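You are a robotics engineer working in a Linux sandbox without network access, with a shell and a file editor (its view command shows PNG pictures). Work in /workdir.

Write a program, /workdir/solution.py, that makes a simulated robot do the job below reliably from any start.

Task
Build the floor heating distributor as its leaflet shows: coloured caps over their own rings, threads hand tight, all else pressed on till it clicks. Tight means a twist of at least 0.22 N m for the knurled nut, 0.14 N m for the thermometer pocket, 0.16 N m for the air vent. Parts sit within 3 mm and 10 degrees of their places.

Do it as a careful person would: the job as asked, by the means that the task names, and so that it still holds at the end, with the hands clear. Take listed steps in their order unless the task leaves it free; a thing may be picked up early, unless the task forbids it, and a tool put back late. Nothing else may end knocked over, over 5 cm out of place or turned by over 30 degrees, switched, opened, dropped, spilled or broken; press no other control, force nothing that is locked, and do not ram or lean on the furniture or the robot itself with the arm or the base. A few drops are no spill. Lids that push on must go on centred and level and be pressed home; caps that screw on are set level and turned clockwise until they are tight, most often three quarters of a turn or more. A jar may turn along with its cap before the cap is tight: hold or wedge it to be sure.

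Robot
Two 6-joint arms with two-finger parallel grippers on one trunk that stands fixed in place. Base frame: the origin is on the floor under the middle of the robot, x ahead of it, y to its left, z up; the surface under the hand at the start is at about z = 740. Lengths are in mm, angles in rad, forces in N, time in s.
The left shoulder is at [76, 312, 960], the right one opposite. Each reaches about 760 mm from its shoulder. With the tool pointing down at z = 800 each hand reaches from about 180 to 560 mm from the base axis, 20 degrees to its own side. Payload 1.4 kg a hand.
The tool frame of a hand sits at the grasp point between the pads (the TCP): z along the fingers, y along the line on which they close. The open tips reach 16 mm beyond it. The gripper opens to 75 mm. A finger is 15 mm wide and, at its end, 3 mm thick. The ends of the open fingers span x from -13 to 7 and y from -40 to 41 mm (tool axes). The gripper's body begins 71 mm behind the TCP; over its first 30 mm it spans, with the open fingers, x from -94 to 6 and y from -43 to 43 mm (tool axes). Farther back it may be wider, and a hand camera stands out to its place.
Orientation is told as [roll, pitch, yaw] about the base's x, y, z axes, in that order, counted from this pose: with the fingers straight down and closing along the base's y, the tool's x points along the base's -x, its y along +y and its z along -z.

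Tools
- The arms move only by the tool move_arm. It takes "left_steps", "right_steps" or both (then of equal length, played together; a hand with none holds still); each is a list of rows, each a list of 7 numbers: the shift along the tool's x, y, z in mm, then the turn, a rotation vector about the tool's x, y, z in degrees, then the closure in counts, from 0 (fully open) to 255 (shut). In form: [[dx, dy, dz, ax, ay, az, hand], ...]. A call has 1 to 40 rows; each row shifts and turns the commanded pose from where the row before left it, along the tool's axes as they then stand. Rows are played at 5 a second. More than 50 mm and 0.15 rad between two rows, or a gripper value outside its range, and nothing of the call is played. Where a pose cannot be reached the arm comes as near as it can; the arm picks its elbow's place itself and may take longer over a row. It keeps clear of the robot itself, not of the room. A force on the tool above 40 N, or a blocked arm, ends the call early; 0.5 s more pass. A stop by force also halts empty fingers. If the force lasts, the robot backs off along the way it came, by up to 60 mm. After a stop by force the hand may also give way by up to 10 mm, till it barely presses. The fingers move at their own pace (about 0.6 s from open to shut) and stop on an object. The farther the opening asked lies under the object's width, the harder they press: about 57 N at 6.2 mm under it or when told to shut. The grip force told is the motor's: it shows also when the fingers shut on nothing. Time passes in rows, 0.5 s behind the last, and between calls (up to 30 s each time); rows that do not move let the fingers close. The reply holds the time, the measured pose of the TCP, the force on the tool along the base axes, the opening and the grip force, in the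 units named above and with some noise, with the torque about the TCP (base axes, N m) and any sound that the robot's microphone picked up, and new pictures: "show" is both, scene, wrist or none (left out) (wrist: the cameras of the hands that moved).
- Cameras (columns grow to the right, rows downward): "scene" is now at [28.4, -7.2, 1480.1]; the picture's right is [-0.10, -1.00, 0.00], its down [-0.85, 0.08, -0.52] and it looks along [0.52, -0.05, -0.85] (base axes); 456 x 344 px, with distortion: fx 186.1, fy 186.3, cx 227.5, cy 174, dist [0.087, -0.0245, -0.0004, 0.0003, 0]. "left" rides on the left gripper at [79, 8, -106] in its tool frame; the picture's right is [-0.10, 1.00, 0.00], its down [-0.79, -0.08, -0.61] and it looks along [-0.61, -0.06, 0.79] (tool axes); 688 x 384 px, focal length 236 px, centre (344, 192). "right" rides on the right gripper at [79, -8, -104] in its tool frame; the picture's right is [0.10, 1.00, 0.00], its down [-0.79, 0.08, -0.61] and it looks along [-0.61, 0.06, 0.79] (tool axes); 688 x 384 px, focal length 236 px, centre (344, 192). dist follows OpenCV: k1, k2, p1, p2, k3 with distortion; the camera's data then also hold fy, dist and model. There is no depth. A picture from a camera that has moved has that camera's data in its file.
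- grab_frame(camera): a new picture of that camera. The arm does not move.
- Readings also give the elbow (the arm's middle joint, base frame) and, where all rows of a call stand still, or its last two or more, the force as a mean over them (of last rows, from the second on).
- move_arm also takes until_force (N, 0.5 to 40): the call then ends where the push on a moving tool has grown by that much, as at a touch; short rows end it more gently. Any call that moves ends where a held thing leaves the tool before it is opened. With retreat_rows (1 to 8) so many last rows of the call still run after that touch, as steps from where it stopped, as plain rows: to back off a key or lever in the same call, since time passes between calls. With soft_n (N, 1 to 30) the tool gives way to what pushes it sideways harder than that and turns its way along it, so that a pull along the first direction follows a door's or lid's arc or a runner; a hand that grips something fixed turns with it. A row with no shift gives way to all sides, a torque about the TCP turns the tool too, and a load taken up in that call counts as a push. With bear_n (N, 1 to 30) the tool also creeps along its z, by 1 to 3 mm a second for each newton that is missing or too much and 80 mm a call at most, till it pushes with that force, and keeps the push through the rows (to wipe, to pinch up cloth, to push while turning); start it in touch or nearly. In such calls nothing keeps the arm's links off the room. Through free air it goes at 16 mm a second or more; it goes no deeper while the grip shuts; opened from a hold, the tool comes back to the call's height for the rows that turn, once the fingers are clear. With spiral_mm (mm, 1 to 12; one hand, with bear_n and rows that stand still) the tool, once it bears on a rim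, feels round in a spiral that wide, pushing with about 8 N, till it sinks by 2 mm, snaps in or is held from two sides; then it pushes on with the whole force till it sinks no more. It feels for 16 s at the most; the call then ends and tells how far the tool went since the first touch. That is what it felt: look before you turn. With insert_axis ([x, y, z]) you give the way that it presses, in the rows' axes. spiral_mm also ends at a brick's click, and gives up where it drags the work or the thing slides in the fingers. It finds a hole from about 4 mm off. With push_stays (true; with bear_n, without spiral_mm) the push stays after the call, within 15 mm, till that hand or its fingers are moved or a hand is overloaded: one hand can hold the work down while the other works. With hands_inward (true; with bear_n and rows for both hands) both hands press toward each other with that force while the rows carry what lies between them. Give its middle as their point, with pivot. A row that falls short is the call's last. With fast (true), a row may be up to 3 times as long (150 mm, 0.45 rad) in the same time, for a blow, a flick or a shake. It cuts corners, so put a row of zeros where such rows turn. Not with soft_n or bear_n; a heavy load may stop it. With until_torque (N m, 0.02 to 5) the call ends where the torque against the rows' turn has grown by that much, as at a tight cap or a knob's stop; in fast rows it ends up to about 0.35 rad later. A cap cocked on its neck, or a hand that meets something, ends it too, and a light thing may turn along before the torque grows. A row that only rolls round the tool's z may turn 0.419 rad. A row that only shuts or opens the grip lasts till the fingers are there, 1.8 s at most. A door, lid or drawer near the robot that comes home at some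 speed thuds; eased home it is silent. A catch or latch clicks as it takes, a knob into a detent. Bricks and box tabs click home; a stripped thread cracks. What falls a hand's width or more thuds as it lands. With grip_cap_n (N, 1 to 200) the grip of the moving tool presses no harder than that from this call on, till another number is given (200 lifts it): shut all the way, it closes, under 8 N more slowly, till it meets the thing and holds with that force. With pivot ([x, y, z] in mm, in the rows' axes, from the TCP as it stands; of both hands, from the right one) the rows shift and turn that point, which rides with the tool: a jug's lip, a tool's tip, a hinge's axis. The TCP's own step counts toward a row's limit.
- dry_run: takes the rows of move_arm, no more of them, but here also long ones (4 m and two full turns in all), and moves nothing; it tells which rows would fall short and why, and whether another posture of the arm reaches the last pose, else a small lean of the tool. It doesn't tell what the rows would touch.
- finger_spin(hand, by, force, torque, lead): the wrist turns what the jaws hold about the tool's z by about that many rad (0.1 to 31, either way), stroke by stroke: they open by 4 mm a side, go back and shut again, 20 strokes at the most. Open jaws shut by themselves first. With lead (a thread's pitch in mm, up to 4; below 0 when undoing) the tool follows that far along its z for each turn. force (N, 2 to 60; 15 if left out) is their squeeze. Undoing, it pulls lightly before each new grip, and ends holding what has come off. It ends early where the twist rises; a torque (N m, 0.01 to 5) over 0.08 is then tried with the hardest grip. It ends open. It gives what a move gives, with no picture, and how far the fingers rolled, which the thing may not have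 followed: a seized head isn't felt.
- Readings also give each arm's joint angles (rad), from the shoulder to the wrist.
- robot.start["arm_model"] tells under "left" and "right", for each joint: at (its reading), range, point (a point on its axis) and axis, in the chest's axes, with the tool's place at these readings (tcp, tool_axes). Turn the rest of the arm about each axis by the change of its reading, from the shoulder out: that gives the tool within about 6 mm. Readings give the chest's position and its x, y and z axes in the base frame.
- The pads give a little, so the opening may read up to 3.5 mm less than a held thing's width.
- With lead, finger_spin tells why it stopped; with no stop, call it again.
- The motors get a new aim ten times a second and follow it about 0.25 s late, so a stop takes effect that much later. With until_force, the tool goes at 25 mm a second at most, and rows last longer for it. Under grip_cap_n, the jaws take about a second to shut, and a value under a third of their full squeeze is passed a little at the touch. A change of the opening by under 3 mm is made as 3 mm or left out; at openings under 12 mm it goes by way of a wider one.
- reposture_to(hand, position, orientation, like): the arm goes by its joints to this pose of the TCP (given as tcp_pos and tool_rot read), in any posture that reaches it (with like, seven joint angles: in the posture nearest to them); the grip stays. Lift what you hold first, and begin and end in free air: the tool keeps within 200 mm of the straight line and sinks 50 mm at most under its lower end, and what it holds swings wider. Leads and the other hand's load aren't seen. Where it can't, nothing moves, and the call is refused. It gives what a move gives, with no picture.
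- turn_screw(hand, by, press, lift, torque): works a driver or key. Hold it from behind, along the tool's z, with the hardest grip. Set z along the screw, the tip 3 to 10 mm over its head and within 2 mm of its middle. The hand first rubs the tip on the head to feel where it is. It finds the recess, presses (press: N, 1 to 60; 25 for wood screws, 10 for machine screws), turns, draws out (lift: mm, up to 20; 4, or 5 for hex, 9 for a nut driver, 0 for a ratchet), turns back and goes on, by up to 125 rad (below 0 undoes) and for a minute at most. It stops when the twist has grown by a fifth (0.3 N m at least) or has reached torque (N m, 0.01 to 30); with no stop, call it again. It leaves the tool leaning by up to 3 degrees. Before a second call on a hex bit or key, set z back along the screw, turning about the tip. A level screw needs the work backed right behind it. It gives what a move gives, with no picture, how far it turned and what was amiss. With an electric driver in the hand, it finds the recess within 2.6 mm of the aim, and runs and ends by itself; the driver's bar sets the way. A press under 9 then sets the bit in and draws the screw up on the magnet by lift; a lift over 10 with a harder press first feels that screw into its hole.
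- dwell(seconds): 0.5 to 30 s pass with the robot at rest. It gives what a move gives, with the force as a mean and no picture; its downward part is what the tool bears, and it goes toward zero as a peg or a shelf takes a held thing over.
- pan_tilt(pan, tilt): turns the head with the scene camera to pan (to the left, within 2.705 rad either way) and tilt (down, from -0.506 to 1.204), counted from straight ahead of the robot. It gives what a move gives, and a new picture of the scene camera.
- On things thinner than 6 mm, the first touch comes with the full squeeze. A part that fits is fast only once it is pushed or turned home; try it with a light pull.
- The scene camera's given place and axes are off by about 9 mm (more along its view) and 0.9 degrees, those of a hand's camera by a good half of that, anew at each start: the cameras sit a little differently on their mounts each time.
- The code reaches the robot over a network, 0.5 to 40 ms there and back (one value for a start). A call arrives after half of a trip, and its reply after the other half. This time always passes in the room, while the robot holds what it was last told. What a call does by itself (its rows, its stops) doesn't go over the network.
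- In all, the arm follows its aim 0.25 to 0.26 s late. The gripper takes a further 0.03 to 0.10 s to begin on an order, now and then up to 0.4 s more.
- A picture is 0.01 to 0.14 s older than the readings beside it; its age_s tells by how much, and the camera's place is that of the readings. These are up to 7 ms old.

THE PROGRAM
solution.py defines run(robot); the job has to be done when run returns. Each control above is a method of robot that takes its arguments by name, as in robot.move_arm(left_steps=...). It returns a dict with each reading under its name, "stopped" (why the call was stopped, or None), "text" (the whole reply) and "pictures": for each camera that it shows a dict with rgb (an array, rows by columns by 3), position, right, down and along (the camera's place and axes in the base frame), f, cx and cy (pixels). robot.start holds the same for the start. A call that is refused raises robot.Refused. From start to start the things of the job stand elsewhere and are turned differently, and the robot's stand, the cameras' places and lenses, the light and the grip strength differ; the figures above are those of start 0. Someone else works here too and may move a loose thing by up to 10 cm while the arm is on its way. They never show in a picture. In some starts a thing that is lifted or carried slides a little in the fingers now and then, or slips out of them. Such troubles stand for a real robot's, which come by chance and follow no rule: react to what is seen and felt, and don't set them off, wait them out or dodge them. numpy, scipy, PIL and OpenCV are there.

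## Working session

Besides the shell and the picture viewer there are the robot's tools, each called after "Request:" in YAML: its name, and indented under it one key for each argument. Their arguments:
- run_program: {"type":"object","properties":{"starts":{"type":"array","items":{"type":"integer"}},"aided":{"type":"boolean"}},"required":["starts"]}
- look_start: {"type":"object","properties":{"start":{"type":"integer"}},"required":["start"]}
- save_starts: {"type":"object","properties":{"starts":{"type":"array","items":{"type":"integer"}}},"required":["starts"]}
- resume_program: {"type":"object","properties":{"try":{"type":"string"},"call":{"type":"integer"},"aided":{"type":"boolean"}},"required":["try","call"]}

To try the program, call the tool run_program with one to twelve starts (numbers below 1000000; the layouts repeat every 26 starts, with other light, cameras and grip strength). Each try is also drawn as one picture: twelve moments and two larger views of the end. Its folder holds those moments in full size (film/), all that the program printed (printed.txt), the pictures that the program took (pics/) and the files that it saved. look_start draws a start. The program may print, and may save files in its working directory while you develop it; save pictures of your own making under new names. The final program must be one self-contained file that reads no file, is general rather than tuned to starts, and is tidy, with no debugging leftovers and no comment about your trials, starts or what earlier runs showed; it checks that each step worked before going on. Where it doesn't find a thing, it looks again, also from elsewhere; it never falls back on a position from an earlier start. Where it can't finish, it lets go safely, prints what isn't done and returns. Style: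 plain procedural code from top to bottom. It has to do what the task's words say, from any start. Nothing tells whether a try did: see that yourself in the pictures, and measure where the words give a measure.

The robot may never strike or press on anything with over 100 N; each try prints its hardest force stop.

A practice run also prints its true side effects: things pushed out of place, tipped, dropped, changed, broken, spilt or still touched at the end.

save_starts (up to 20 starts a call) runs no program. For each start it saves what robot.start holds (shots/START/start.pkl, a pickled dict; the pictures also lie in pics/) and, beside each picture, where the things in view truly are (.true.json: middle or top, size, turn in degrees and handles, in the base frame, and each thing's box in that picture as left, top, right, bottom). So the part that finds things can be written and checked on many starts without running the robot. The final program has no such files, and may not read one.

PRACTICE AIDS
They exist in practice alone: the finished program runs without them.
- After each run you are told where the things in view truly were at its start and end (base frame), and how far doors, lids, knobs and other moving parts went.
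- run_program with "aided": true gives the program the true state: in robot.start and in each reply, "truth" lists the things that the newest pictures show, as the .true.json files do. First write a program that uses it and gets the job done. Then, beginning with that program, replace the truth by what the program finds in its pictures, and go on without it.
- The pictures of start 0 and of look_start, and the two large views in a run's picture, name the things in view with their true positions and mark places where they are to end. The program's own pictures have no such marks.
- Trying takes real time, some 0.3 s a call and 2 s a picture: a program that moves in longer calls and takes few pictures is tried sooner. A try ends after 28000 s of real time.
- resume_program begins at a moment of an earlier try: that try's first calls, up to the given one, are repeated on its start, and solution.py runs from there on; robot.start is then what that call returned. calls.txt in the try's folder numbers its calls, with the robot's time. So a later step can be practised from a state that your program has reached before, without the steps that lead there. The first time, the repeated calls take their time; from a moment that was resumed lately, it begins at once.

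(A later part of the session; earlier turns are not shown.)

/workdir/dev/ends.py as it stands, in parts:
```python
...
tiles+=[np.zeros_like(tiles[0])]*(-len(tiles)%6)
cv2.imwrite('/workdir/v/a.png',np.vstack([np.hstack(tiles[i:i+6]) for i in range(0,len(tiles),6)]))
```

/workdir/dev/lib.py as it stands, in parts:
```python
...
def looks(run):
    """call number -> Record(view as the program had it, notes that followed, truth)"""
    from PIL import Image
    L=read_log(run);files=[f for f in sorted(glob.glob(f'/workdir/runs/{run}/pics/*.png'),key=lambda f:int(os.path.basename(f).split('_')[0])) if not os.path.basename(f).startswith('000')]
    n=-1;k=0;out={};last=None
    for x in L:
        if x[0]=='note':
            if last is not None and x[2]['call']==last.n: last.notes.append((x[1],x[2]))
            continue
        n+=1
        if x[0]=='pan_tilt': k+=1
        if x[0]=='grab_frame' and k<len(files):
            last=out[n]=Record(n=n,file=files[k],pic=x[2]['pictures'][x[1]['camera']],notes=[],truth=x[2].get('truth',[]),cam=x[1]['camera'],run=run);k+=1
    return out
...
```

```bash
cd /workdir; cat > dev/sheet.py <<'EOF'
"""sheet.py RUN first last [cols] : contact sheet of the program's pictures"""
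import sys,glob,os,numpy as np,cv2
d=glob.glob(f'/workdir/runs/{sys.argv[1]}*')[0];a,b=int(sys.argv[2]),int(sys.argv[3]);cols=int(sys.argv[4]) if len(sys.argv)>4 else 5
fs=sorted((f for f in glob.glob(d+'/pics/*.png') if a<=int(os.path.basename(f).split('_')[0])<=b),key=lambda f:int(os.path.basename(f).split('_')[0]))
w=1720//cols;h=w*384//688;T=[]
for f in fs:
    t=cv2.resize(cv2.imread(f),(w,h),interpolation=cv2.INTER_AREA)
    if 'scene' not in f: t=t[::-1,::-1].copy()
    cv2.putText(t,os.path.basename(f)[:-4],(3,14),0,0.5,(0,255,255),1);T.append(t)
T+=[np.zeros_like(T[0])]*(-len(T)%cols)
cv2.imwrite('/workdir/v/a.png',np.vstack([np.hstack(T[i:i+cols]) for i in range(0,len(T),cols)]));print(len(fs))
EOF
for s in 1014 1016 1017; do echo $s; ls runs/027_start$s/pics/*.png | xargs -n1 basename | sort -n | sed 's/.png//; s/_left/l/; s/_right/r/; s/_scene/s/' | tr '\n' ' '; echo; done; cat src/h_survey.py
```

```text
1014
000l 000r 000s 003s 005l 008l 010l 012l 015l 017l 019l 022l 024l 026l 029l 032s 034r 037r 039r 041r 044r 046r 048r 051r 053r 055r 058r 062l 070l 072l 088l 091l 099l 101l 116l 119l 126l 129l 135l 139r 147r 149r 164r 167l 176l 179l 185l 189r 196r 198r 212r 215r 222r 224r 231r 234l 242l 244l 251l 253l 260l 262l 273l 275l 351l 355r 362r 364r 374r 377r 470r 472r 480r 483r 493r 495r 497r 564r 566r 571r 573r 575r 577r 579r 582l 584l 587r 589r 592r 594r 597l 599l 601l 603l 606r 608r 611l 613l 617r 619r 622l 624l 627r 629r 632l 634l 638r 645r 647r 655r 663r 671r 679r 687r 696r 704r 712r 723r 733r 739r 742r 744r 746r 748r 750r 753l 755l 758r 760r 763l 765l 769r 771r 773r 775r 778l 780l 782l 784l 787r 789r 791r 793r 796l 798l 800l 803l 806r 813r 815r 823r 831r 839r 851r 859r 870r 878r 886r 897r 908r 914r 916r 918r 920r 922r 924r 927l 929l 932r 934r 937l 939l 942r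 945r 947r 949r 952l 954l 956l 958l 961r 963r 965r 967r 970l 972l 974l 976l 
1016
000l 000r 000s 003s 005l 008l 010l 012l 015l 017l 019l 022l 024l 026l 029l 031s 033r 036r 038r 040r 043r 045r 047r 050r 052r 054r 057r 061l 069l 071l 087l 089l 097l 100l 115l 117l 125l 128l 142l 145l 152l 155l 161l 164l 171l 174l 187l 191r 198r 200r 211r 215l 279l 284r 291r 293r 306r 309l 362l 364l 366l 370l 372l 374l 376l 378l 382r 384r 387l 389l 391l 393l 397r 401r 403r 405r 407r 409r 411r 414r 416r 418r 420r 422r 424r 426r 428r 430r 434l 436l 438l 440l 442l 444l 446l 448l 451l 453l 455l 457l 460r 468r 470r 478r 486r 494r 503r 511r 519r 527r 535r 547r 557r 563r 566l 568l 570l 573l 575l 578r 580r 583l 585l 588r 590r 594l 596l 598l 600l 603r 605r 607r 609r 612l 614l 617l 619l 622r 624r 626r 628r 631l 640l 642l 650l 661l 669l 680l 689l 697l 705l 713l 721l 731l 737l 739l 742l 744l 746l 748l 751r 753r 756l 758l 760l 768l 770l 782l 793l 801l 812l 820l 828l 837l 845l 853l 863l 869l 871l 878l 880l 891l 903l 911l 919l 930l 938l 946l 954l 966l 976l 982l 984l 991l 993l 1001l 1009l 1020l 1028l 1037l 1045l 1053l 1061l 1069l 1079l 1085l 1087l 1094l 1096l 1104l 1116l 1127l 1138l 1149l 1157l 1165l 1176l 1185l 1195l 1201l 1203l 1210l 1212l 1223l 1231l 1242l 1253l 1262l 1270l 1278l 1289l 1300l 1310l 1316l 1318l 1325l 1327l 1333l 
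1017
000l 000r 000s 003s 005l 008l 010l 012l 015l 017l 019l 022l 024l 026l 029l 032s 034r 037r 039r 041r 044r 046r 048r 051r 053r 055r 058r 062r 064r 067r 071l 079l 082l 097l 100l 107l 110l 116l 120r 128r 130r 145r 149l 156l 159l 165l 169r 177r 179r 193r 197l 204l 207l 213l 217r 224r 226r 240r 242r 250r 252r 263r 265r 352r 355r 362r 364r 375r 377r 447r 450r 457r 459r 469r 471r 539r 541r 543r 550r 552r 562r 564r 625r 627r 634r 636r 650r 653l 660l 662l 668l 671r 678r 680r 694r 696r 703r 705r 719r 721r 729r 731r 744r 747l 754l 756l 762l 764l 771l 774l 785l 787l 850l 854r 861r 863r 869r 871r 878r 880r 888r 890r 956r 959l 961l 965l 967l 969l 973r 975r 977r 979r 982l 984l 987r 989r 992l 994l 997r 999r 1003l 1005l 1007l 1009l 1012r 1014r 1016r 1018r 1020r 1022r 1024r 1026r 1031l 1033l 1036l 1039r 1041r 1044l 1046l 1049r 1051r 1054l 1056l 1060l 1062l 1064l 1066l 1069l 1071l 1073l 1075l 1077l 1079l 1081l 1084r 1086r 1088r 1090r 1092r 1094r 1096r 1098r 1100r 1102r 1104r 1106r 1108r 1110r 1113r 1115r 1120l 1122l 1124l 1127r 1129r 1132l 1134l 1137r 1139r 1142l 1144l 1148r 1150r 1152r 1154r 1157l 1159l 1161l 1163l 1166r 1168r 1170r 1172r 1174r 1176r 1178r 1180r 


# --------------------------------------------------------------------------------- looking around

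HEAD_VIEWS = ((0, 1.0), (-0.2, 0.8), (0.2, 0.9), (0, 0.8))  # pan and tilt
# Views in the robot's base frame, for the left arm: x, y, z, heading and tilt in degrees.
SURVEY = ((450, 140, 1000, -22, 25), (450, 60, 940, -35, 15), (330, 70, 980, -15, 0), (330, 260, 980, 0, 0),
          (330, 450, 980, 10, 0), (450, 450, 980, 5, 22), (480, 300, 970, -5, 22))
# Views close to the distributor, in its frame: x, y, z, heading beyond the straight one, tilt and roll.
CLOSE_VIEWS = ((-130, 150, 200, -30, 42, 0), (-90, 100, 150, 0, 52, 0), (-150, 60, 170, 32, 45, 0), (-170, 120, 190, 0, 30, 25))
# From where a place is searched: heading beyond the straight one, and how steeply the camera looks down.
SEARCH_VIEWS = ((0, 70), (40, 55), (-40, 55), (0, 88), (0, 45), (25, 35), (-25, 35), (0, 25))


def swing_home(job, arm):
    """Parks an arm that is high above the table, with no knowledge of what stands there."""
    sweep(job, arm, posture(arm, *PARK))
    arm.parked = True


def survey(job, arm):
    """Looks over this arm's half of the table and at the distributor, which also calibrates the arm."""
    shots = []
    for place in SURVEY:
        sweep(job, arm, posture(arm, *place))
        shots.append(shoot(job, arm))
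    if not arm.sightings:
        fit_mount(arm, [shot[0] for shot in shots])
    views = [hand_view(arm, *shot) for shot in shots]
    for k in (0, 1, 6, 5, 2, 3, 4):
        locate_camera(job, arm, views[k])
        views[k].slopes = None
    for x, y, z, heading, tilt, roll in CLOSE_VIEWS if arm.agreed >= 3 else ():
        place = np.array([x, y * arm.side, z], float)
        poses = [leaning(at, heading_to(arm, at) + heading * arm.side * DEG, tilt * DEG) @ frame(turn=roll * DEG * EZ)
                 for at in place - np.outer(np.arange(0, 200, 15), np.r_[unit(place[:2] - shoulder_of(arm)[:2]), 0])]
        for T in [T for T in poses if room(arm, T) > 0.08][:1]:
            sweep(job, arm, motor_joints(arm, T)[0])
            views.append(look(job, arm))
    arm.local = np.eye(4)
    views = [place_view(job, arm, view) for view in views]
    if arm.agreed >= 5:
        park(job, arm)
    else:
        swing_home(job, arm)
    return views


def get_to_know(job):
    """Finds the distributor, calibrates both arms on it and finds the loose parts."""
    views = []
    for arm in job.arms:
        swing_home(job, arm)
    for arm in job.arms:
        stand = None
        for pan, tilt in HEAD_VIEWS:
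            stand = find_stand(job.robot.pan_tilt(pan=pan, tilt=tilt)['pictures']['scene'], stand)
            arm.stand, arm.errors, arm.sightings, arm.agreed = stand, np.zeros(24), [], 0
            seen = survey(job, arm)
            dbg(job, 'survey', arm=arm.name, agreed=arm.agreed, fits=[round(float(getattr(v, 'fit', 0)), 2) for v in seen], stand=inverse(arm.stand))  #DBG
            if arm.agreed >= 5:
                break
        else:
            raise Trouble('the distributor is not found')
        views += seen
    find_parts(job, views)
    return views


def inspect(job, place, count):
    """Views of the place from several sides."""
    heights, offers = np.maximum(height_map(job), 66), []
    for arm in job.arms:
        poses = []
        for heading, steepness in SEARCH_VIEWS:
            T = leaning((0, 0, 0), heading_to(arm, place) + heading * DEG, (64 - steepness) * DEG)
            T = shifted(T, place - carry(T @ arm.mount, (0, -55, 255)))
            T = raised(T, max(0, 20 - headroom(heights, T[None], OPEN, OPEN)[1][0]))
            poses += [T] if leeway(arm, T[None])[0] > 0.03 else []
        offers.append((-min(len(poses), count), length(place - shoulder_of(arm)), arm, poses[:count]))
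    *_, arm, poses = min(offers, key=lambda offer: offer[:2])
    views = []
    for T in poses:
        reach(job, arm, T, OPEN)
        views.append(look(job, arm))
    return views


def search(job, last, views=()):
    """Looks for the parts whose places are not known: around where one was last, then all over the table."""
    grid = [np.array([x, y, 10.0]) for x in (-300, -110) for y in range(-475, 500, 190)]
    views = list(views)
    for n, place in enumerate([last, *sorted(grid, key=lambda place: length(place - last))]):
        if not missing(job):
            return
        new = inspect(job, place, 2 if n else 3)
        views += new
        if new:
            find_in_seats(job, new)
            find_parts(job, new, LIKELY + (0.15 if n else 0.08))
        dbg(job, 'search', place=place, views=len(new), missing=[part.kind.name for part in missing(job)])  #DBG
    job.searches += 1
    if missing(job) and views:  # one part may have been taken for another
        for part in job.parts:
            part.pose = part.pose if part.seat or part.known else None
        find_parts(job, views)


def seen_at(job, views, kind, pose, spread, but=None):
    """The match and the pose of a part that is about in this pose."""
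    place = middle(kind, pose)
    pieces = patches_at(job, best_views(views, place) or views, place, kind.reach + 15, kind.stuff, but)
    pose = refine(pieces, kind, pose, spread)
    return match(pieces, kind, pose), pose


def find_in_seats(job, views):
    """Looks whether the part that is due has fallen onto its seat."""
    seat = next(seat for seat in job.seats if not seat.done)
    for part in [part for part in missing(job) if part.kind is seat.kind and seat.part is None][:1]:
        low = seat.pose[2, 3] + seat.loose
        mark, pose = max((seen_at(job, views, part.kind, raised(seat.pose, z - seat.pose[2, 3]), (1, 1, 3, 0.05, 0.05, 0.05))
                          for z in np.linspace(low, seat.mouth, 4)), key=lambda fit: fit[0])
        if mark > LIKELY + 0.15:
            part.pose = pose
            if pose[2, 3] < low + 2:
                part.seat, seat.part = seat, part


def lose(job, part, place):
    """Notes that the part is not where it was thought to be."""
    if part.arm:
        part.arm.part = None
    if part.seat:
        part.seat.part, part.seat.done = None, False
    part.pose, part.arm, part.seat, part.known = None, None, None, False
    job.lost_at, job.clicked = np.r_[place[:2], 10], False


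def not_there(job, part):
    job.empty_spots.append(middle(part.kind, part.pose))
    lose(job, part, job.empty_spots[-1])
    return Trouble('the part is not where it was')


def see_again(job, arm, part):
    """Looks at a lying part from near and corrects its pose, and from more sides where it is in doubt which end is up."""
    kind, view, place = part.kind, look(job, arm), middle(part.kind, part.pose)
    mark, pose = seen_at(job, [view], kind, part.pose, (2, 2, 0.6, 0.01, 0.01, 0.15), part)
    sunk = pose[2, 3] - part.pose[2, 3]
    own = mark  #DBG
    doubt = 0.12 if part.known else 0.02 if angle(view.camera[:3, 3] - place, EZ) < 68 * DEG else 0.08
    for other_mark, other, _ in identify(job, [view], [kind], place, part, doubt):
        if other_mark > mark + 0.06:
            mark, pose, sunk = other_mark, other, 0
    dbg(job, 'see_again', kind=kind.name, own=own, mark=mark, was=part.pose, pose=pose, sunk=sunk)  #DBG
    if kind.height < 24 and mark > LIKELY - 0.07 and (turned_over(pose, part.pose) or kind.stuff == 'black' and not part.known):
        for mark, pose, _ in identify(job, inspect(job, place, 3), [kind], place, part, 0.04 * part.known):
            sunk = 0
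        dbg(job, 'see_again', kind=kind.name, own=-1.0, mark=mark, was=part.pose, pose=pose, sunk=sunk)  #DBG
        part.known = True
    if mark < LIKELY - 0.07:
        raise not_there(job, part)
    part.pose = raised(pose, -sunk)
    arm.local = arm.local @ frame(-sunk * tool_pose(arm)[2, :3])


def apart(kind, A, B):
    """By how many mm and rad two poses of a part differ, its own turn aside."""
    return length(middle(kind, A) - middle(kind, B)), angle(A[:3, 2], B[:3, 2])


def see_hold(arm, view, spins=(0,)):
    """Corrects how the part sits in the fingers; tells whether it has slid.

    The picture tells little along the line of sight, so there the part stays where it was grasped, unless it has sagged."""
    kind, before = arm.part.kind, arm.hold
    own = Record(**{**vars(view), 'camera': camera_mount(arm), 'masked': np.zeros_like(view.masked)})
    pieces = [patch(own, middle(kind, before), kind.reach + 25, kind.stuff)]
    pieces[0].others = [(solid(gripper(arm.width + 1.2)), inverse(own.camera))]
    sight, down = (spin(np.arctan2(way[0], way[2]) * EY) for way in (middle(kind, before) - own.camera[:3, 3], -tool_pose(arm)[2]))
    twist = 0.05 if kind.name == 'handle' else 0.015
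    starts = [(arm.grasped @ frame(turn=a * DEG * EZ), False) for a in spins] + [(T, True) for T in arm.sagged]
    fits = [(refine(pieces, kind, T, (1.5, 0.6, 0.5, twist, 0.015, twist), sight), T, sagged) for T, sagged in starts]
    mark, arm.hold, start, sagged = max(((match(pieces, kind, fit[0]) - 0.03 * fit[2], *fit) for fit in fits), key=lambda fit: fit[0])
    arm.grasped = arm.grasped if sagged else start
    starts = [turned(shifted(arm.hold, down @ (x, 0, z)), PADS[0][0], turn * EY)
              for x, z, turn in product((0, -5, 5), (0, -4, 5, 10), (0, -0.25, 0.25))]
    starts.sort(key=lambda T: -match(pieces, kind, T))
    fits = [refine(pieces, kind, T, (1.5, 0.8, 4, 0.04, 0.15, 0.04), down) for T in [arm.hold, before, *starts[:2]]]
    doubts = [0.04 + min(np.dot(apart(kind, T, arm.hold), (0.015, 0.6)), 0.16) for T in fits]
    loose_mark, loose = max(((match(pieces, kind, T) - doubt, T) for T, doubt in zip(fits, doubts)), key=lambda fit: fit[0])
    if loose_mark > max(mark, LIKELY - 0.1):
        arm.hold, arm.sagged = loose, [loose]
    shift, turn = apart(kind, arm.hold, before)
    dbg(None, 'see_hold', kind=kind.name, mark=mark, loose=loose_mark, before=before, hold=arm.hold, slid=shift > 3 or turn > 6 * DEG, pose=held_pose(arm))  #DBG
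    return shift > 3 or turn > 6 * DEG
```

```bash
cd /workdir; python3 dev/sheet.py 027_start1014 470 600 4
```

```text
22
```

View /workdir/v/a.png

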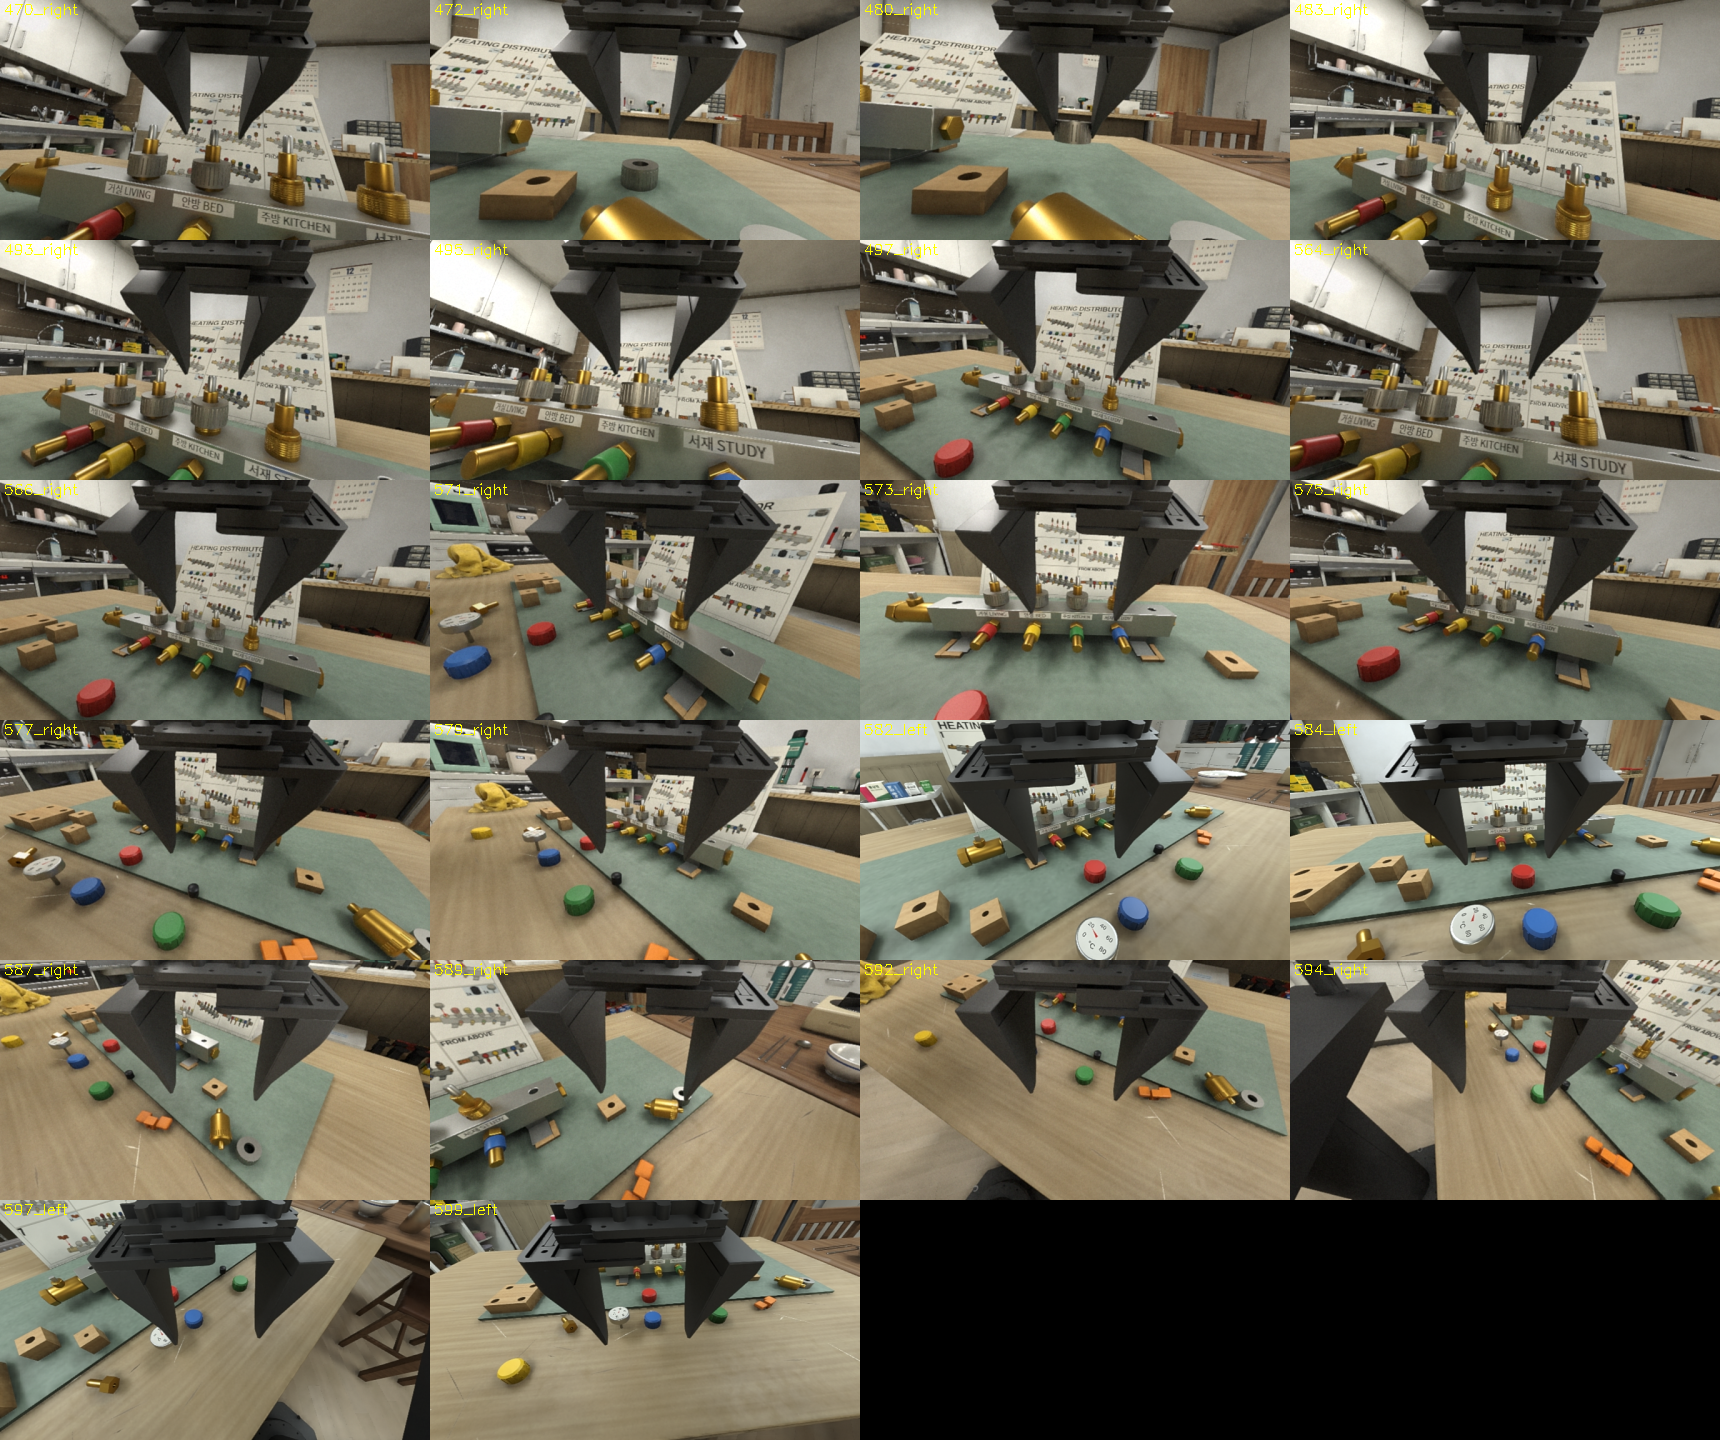

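```bash
cd /workdir; cat src/e_find.py
```

```text
# --------------------------------------------------------------------------------- finding the parts

# Hue and its tolerance in degrees, and the least saturation, from logarithms of the colours' ratios.
TINTS = {'red': (8, 18, 0.3), 'orange': (48, 15, 0.34), 'brass': (73, 14, 0.27), 'yellow': (82, 11, 0.5),
         'green': (135, 24, 0.22), 'blue': (235, 25, 0.22)}
BOARD_TINT = np.float32([-0.1, 0, -0.03])
SURE, LIKELY = 0.72, 0.42  # how well a part has to match the pictures


def log_colours(rgb):
    return np.log(cv2.GaussianBlur(rgb.astype(np.float32), (0, 0), 0.6) + 8)


def grey_of(view, earlier):
    """The colour that a grey as bright as the board has in this view."""
    points = np.mgrid[-150:150:20, -410:470:20, 1:2].reshape(3, -1).T.astype(float)
    points = points[in_sight(view, carry(inverse(view.camera), points))]
    points = points[~hidden(FIXTURE, points, view.camera[:3, 3])]
    colours = log_colours(view.rgb)
    if len(points) < 50:
        return earlier - earlier[1] + np.median(colours[~view.masked][:, 1])
    return np.median(sample(colours, project(view, carry(inverse(view.camera), points)))[0], 0) - BOARD_TINT


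def tints(view, stuffs):
    """How much each pixel looks like each stuff."""
    def ramp(x, width):
        return np.clip(0.5 + x / width, 0, 1)

    r, g, b = cv2.split(log_colours(view.rgb) - view.grey)
    saturation, hue = cv2.cartToPolar(r - g, g - b, angleInDegrees=True)
    maps = {stuff: ramp(spread - abs((hue - own + 180) % 360 - 180), 8) * ramp(saturation - least, 0.12)
            for stuff, (own, spread, least) in TINTS.items() if stuff in stuffs}
    if 'orange' in stuffs:  # in the shade it is more saturated than wood, in glare it turns yellow
        glaring = (view.rgb[..., 0] > 249) * ramp(30 - abs(hue - 66), 8) * ramp(saturation - 0.36, 0.12)
        maps['orange'] = np.maximum(maps['orange'] * ramp(saturation + 0.4 * r - 0.3, 0.12), glaring)
    maps['steel'] = ramp(0.075 - saturation, 0.06) * ramp(g + 1.1, 0.4)
    maps['black'] = ramp(-g - 0.65, 0.6) * ramp(0.2 - saturation, 0.1)
    return maps


def patch(view, point, radius, stuff, coarsest=0.0):
    """The piece of a view around a point, with pixels at least so many mm wide there."""
    ahead = carry(inverse(view.camera), point)
    per_mm = view.focal[0] / max(ahead[2], 60)
    half = radius * per_mm * length(ahead) / max(ahead[2], 60) + 8
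    size = np.array(view.masked.shape[::-1])
    (u0, v0), (u1, v1) = (np.clip(project(view, ahead) + sign * half, 16 * (sign > 0), size - 16 * (sign < 0)).astype(int)
                          for sign in (-1, 1))
    full = np.array([u1 - u0, v1 - v0])
    size = np.ceil(full / max(1, coarsest * per_mm)).astype(int)
    rgb, masked = (cv2.resize(image[v0:v1, u0:u1], size, interpolation=cv2.INTER_AREA)
                   for image in (view.rgb, view.masked * np.uint8(255)))
    piece = Record(rgb=rgb, masked=masked > 0, focal=view.focal * size / full, dist=None, slopes=slopes_of(rgb),
                   centre=(view.centre - (u0, v0) + 0.5) * size / full - 0.5, camera=view.camera, grey=view.grey)
    piece.tint, piece.others, piece.light = tints(piece, [stuff])[stuff], [], log_colours(rgb).max(2)
    return piece


def best_views(views, point, count=3):
    """The views that show the point best: from near, with little in the way."""
    around = point + 12 * np.array([EX, -EX, EY, -EY, EZ])
    ranked = []
    for view in views:
        shown = in_sight(view, carry(inverse(view.camera), around)) & ~hidden(FIXTURE, around, view.camera[:3, 3])
        if shown.sum() >= 3:
            ranked.append((length(view.camera[:3, 3] - point) * (6 - shown.sum()) ** 0.7, len(ranked), view))
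    return [view for *_, view in sorted(ranked)[:count]]


def patches_at(job, views, point, radius, stuff, but=None):
    """Pieces of the views around a point, each with the things that may hide what lies there."""
    near = [part for part in job.parts if part.pose is not None and part is not but and length(part.pose[:3, 3] - point) < 200]
    things = [(FIXTURE, frame(-1.5 * EZ))] + [(part.kind.shape, part.pose) for part in near]
    pieces = [patch(view, point, radius, stuff) for view in views]
    for piece in pieces:
        piece.others = [(shape, inverse(piece.camera) @ pose) for shape, pose in things]
    return pieces


def bores_shown(piece, kind, T):
    """How well the bores that face the camera show as dark holes: from -1 to 1, and 0 if none faces it."""
    for stuff, low, high in kind.shape.pieces:
        low, high = carry(T, low), carry(T, high)
        centre = high.mean(0)
        if stuff == 'bore' and angle(high[0] - low[0], -centre) < 72 * DEG and in_sight(piece, centre[None])[0]:
            if not any(hidden(other, carry(inverse(at), [centre]), inverse(at)[:3, 3], -0.3)[0] for other, at in piece.others):
                hole, rim = (np.median(sample(piece.light, project(piece, high + step * unit(high - centre))))
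                             for step in (-2.2, 2.2))
                return np.clip(5 * (rim - hole - (0.55 if kind.stuff == 'black' else 0.2)), -1, 1)
    return 0


def part_outline(piece, T, kind, spacing):
    """The part's outline, whose rim is what lies against the background; black stuff shows no other edges."""
    o = outline(piece, T, kind.shape, piece.others, spacing)
    beyond = 2000 * np.c_[(o.uv + o.normal - piece.centre) / piece.focal, np.ones(len(o.uv))]
    rim = o.rim & ~hidden(kind.shape, carry(inverse(T), beyond), inverse(T)[:3, 3], 0)
    k = rim | (o.stuff != 'black')
    return Record(points=o.points[k], uv=o.uv[k], normal=o.normal[k], rim=rim[k], own=(rim & (o.stuff == kind.stuff))[k], shown=o.shown)


def match(pieces, kind, pose):
    """How well the part in this pose explains the edges and colours."""
    marks, weights, bores, shown = [], [], [], 0
    for piece in pieces:
        T = inverse(piece.camera) @ pose
        o = part_outline(piece, T, kind, 1.5)
        if o.own.sum() >= 12:
            offset, strength = crossings(piece, o.uv, o.normal, 2.5)
            edges = np.average((strength * np.exp(-0.5 * (offset / 1.1) ** 2)).max(1), weights=0.3 + o.rim)
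            inside, outside = (sample(piece.tint, o.uv[o.own] + step * o.normal[o.own]).mean() for step in (-2, 2.5))
            marks.append(edges + 0.4 * (inside - outside))
            weights.append(o.own.sum())
            bores.append(bores_shown(piece, kind, T))
            shown += o.shown
    if not marks:
        return 0.0
    return (np.average(marks, weights=weights) + 0.14 * sum(bores) / max(np.count_nonzero(bores), 1)) * min(1, shown / 0.45)


def refine(pieces, kind, pose, spread, axes=np.eye(3)):
    """The pose drawn onto the edges; spread tells how far it may shift along these axes and turn about them."""
    at = frame(middle(kind, pose), axes)
    edges = partial(part_outline, kind=kind, spacing=1.8)
    sights = [(piece, inverse(piece.camera) @ at, inverse(at) @ pose, edges) for piece in pieces]
    return at @ nudge(settle(sights, spread, (2.5, 1.5, 1, 0.8))[0]) @ inverse(at) @ pose


def fit_part(pieces, kind, pose):
    """The match and pose of a part near this pose: as it rests there, or leaning if that is clearly better."""
    flat = refine(pieces, kind, pose, (5, 5, 0.3, 0.01, 0.01, 0.2))
    leant = refine(pieces, kind, flat, (3, 3, 2, 0.15, 0.15, 0.15))
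    marks, lean = [match(pieces, kind, T) for T in (flat, leant)], angle(flat[:3, 2], leant[:3, 2])
    gaps = [(corners[:, 2] - ground(corners)).min() for corners in (carry(T, kind.corners) for T in (flat, leant))]
    gain = marks[1] - marks[0] - 0.03 - 0.1 * lean - 0.04 * max(gaps[1] - max(gaps[0], 0) - 1.5, 0)
    return (marks[0] + gain, leant) if gain > 0 and lean > 5 * DEG else (marks[0], flat)


def rest_poses(kind, place):
    """The poses in which a part of this kind may lie about the place."""
    poses = []
    for tilt in kind.rests:
        period = 360 if 0 < tilt < 180 else {'pocket': 60, 'handle': 180}.get(kind.name, 1)
        poses += [resting(kind, place, yaw * DEG, tilt * DEG) for yaw in range(0, period, 15)]
    if kind.height < 25:
        for yaw in np.arange(4) * np.pi / 2:
            away = 22 * np.array([np.cos(yaw), np.sin(yaw)])
            if ground(place[:2] - away) > ground(place[:2] + away):
                poses += [resting(kind, place, yaw, tilt * DEG) for tilt in (24, 204)]
    if kind.name in HOLDERS:
        poses += [frame((*hole, 2.5)) for name in HOLDERS for hole in holes(name) if length(hole - place[:2]) < 25]
    return poses


def turned_over(pose, other):
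    return angle(pose[:3, 2], other[:3, 2]) > 0.7


def identify(job, views, kinds, place, but=None, doubt=0):
    """For each of the kinds, the best match and pose of such a part near the place.

    The part named as but hides nothing, and a pose that is turned over from its own loses doubt of its match."""
    views = best_views(views, place)
    if not views:
        return []
    radius = max(kind.reach for kind in kinds) + 22
    shifts = np.mgrid[-14:15:2, -14:15:2, 0:1].reshape(3, -1).T
    coarse = [patch(view, place, radius, kinds[0].stuff, 1.2) for view in views]
    for piece in coarse:
        piece.edges = edge_maps(piece)
        ahead = carry(inverse(piece.camera), place + np.vstack([np.zeros(3), shifts]))
        piece.shifts = project(piece, ahead[1:]) - project(piece, ahead[0])
    fine, found = patches_at(job, views, place, radius, kinds[0].stuff, but), []
    for kind in kinds:
        tried = []
        for pose in rest_poses(kind, place):
            score = np.zeros(len(shifts))
            for piece in coarse:
                o = part_outline(piece, inverse(piece.camera) @ pose, kind, 3)
                if o.own.sum() >= 5:
                    uv = o.uv + piece.shifts[:, None]
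                    u, v = np.clip(uv.round().astype(int), 0, np.array(piece.masked.shape[::-1]) - 1).T
                    inside, outside = (sample(piece.tint, uv[:, o.own] + step * o.normal[o.own]).mean(1)
                                       for step in (-2, 2.5))
                    score += 2 * piece.edges[directions(o.normal)[:, None], v, u].mean(0) + 0.5 * (inside - outside)
            tried.append((score.max() / len(coarse), shifted(pose, shifts[score.argmax()])))
        tried.sort(key=lambda item: -item[0])
        picks = []
        for score, pose in tried:
            if len(picks) < 3 and score > max(0.12, 0.7 * tried[0][0]) and all(
                    angle(pose[:3, 2], other[:3, 2]) > 0.3 or kind.name == 'handle' for other in picks):
                picks.append(pose)
        fits = [(mark - (doubt and doubt * turned_over(pose, but.pose)), pose, kind)
                for mark, pose in (fit_part(fine, kind, pose) for pose in picks)
                if not hidden(FIXTURE, carry(pose, [0.8 * kind.height * EZ]), 2000 * EZ)[0]]
        found += sorted(fits, key=lambda fit: fit[0] + 0.05 * (kind.height < 24 and fit[1][2, 2] > 0.8))[-1:]
    return found


def coloured_spots(job, views, stuffs):
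    """For each stuff, the places on the bench over which the views agree that there is some of it, the surest first."""
    x, y = np.mgrid[BENCH[0]:BENCH[1]:4, BENCH[2]:BENCH[3]:4]
    points = np.stack([x, y, x * 0], -1)
    floor = np.where((abs(x) < 20) & (abs(y) < 185), BAR_TOP, ground(points))
    layers = np.vstack([points + (floor + height)[..., None] * EZ for height in (12, 40)[:1 + ('steel' in stuffs)]])
    votes, voters = {stuff: 0 for stuff in stuffs}, 0
    known = distributor() + [piece for piece in board() if piece[0] == 'bore']
    known += [piece for part in job.parts if part.pose is not None for piece in moved(part.kind.shape.pieces, part.pose)]
    for view in views:
        to_camera = inverse(view.camera)
        free = (~view.masked & ~cover(view, known, to_camera, 2)).astype(np.float32)
        ahead = carry(to_camera, layers).astype(np.float32)
        uv, maps = project(view, ahead), tints(view, stuffs)
        weight = np.clip(sample(free, uv), 0, 1) * (ahead[..., 2] > 40) * (300 / (length(ahead) + 100)) ** 2
        weight *= 0.15 if view.grey[1] > np.log(235) else 1  # glare
        voters = voters + weight
        for stuff in stuffs:
            votes[stuff] = votes[stuff] + weight * sample(maps[stuff], uv)
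    spots = {}
    for stuff in stuffs:
        share = cv2.GaussianBlur(votes[stuff] / (voters + 0.08), (0, 0), {'black': 1, 'orange': 2.8}.get(stuff, 1.5))
        share = (share * ((layers[..., 0] < 20) | (abs(layers[..., 1]) > 230)))[:len(layers if stuff == 'steel' else x)]
        peaks = np.argwhere((share == cv2.dilate(share, np.ones((9, 9), np.uint8))) & (share > 0.15))
        spots[stuff] = [layers[i, j] + 5 * EZ for i, j in sorted(peaks, key=lambda ij: -share[tuple(ij)])[:20]]
    return spots


def overlapping(kind, pose, other):
    """Whether a part in this pose would lie where the other one is."""
    axes = [carry(T, np.outer(np.linspace(0.15, 0.85, 5) * k.height, EZ)) for k, T in ((kind, pose), (other.kind, other.pose))]
    return length(axes[0][:, None] - axes[1]).min() < 12


def take_found(job, found, least):
    """Gives the best of the found poses to parts whose places are not known."""
    for mark, pose, kind in sorted(found, key=lambda item: -item[0]):
        part = next((part for part in missing(job) if part.kind is kind), None)
        if part and mark > least and not any(other.pose is not None and overlapping(kind, pose, other) for other in job.parts):
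            part.pose = pose
            part.mark = mark  #DBG


def missing(job):
    return [part for part in job.parts if part.pose is None and part.arm is None]


def find_parts(job, views, least=LIKELY):
    """Looks in the views for all parts whose places are not known: by their colours, a nut also by its dark hole."""
    for cues in ({stuff: stuff for stuff in (*TINTS, 'steel')}, {'steel': 'black'}, {'black': 'black'}):
        cues = {stuff: cue for stuff, cue in cues.items() if any(part.kind.stuff == stuff for part in missing(job))}
        spots, found = coloured_spots(job, views, list(cues.values())) if cues else {}, []
        for stuff, cue in cues.items():
            for place in spots[cue]:
                kinds = {part.kind.name: part.kind for part in missing(job) if part.kind.stuff == stuff}
                if kinds and not any(part.pose is not None and length((middle(part.kind, part.pose) - place)[:2])
                                     < 0.7 * part.kind.reach for part in job.parts):
                    doubt = 0.06 * sum(length((place - spot)[:2]) < 25 for spot in job.empty_spots)
                    found += [(mark - doubt, *rest) for mark, *rest in identify(job, views, list(kinds.values()), place)]
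                    take_found(job, found, SURE)
        take_found(job, found, least)
        job.found = getattr(job, 'found', []) + found  #DBG
```

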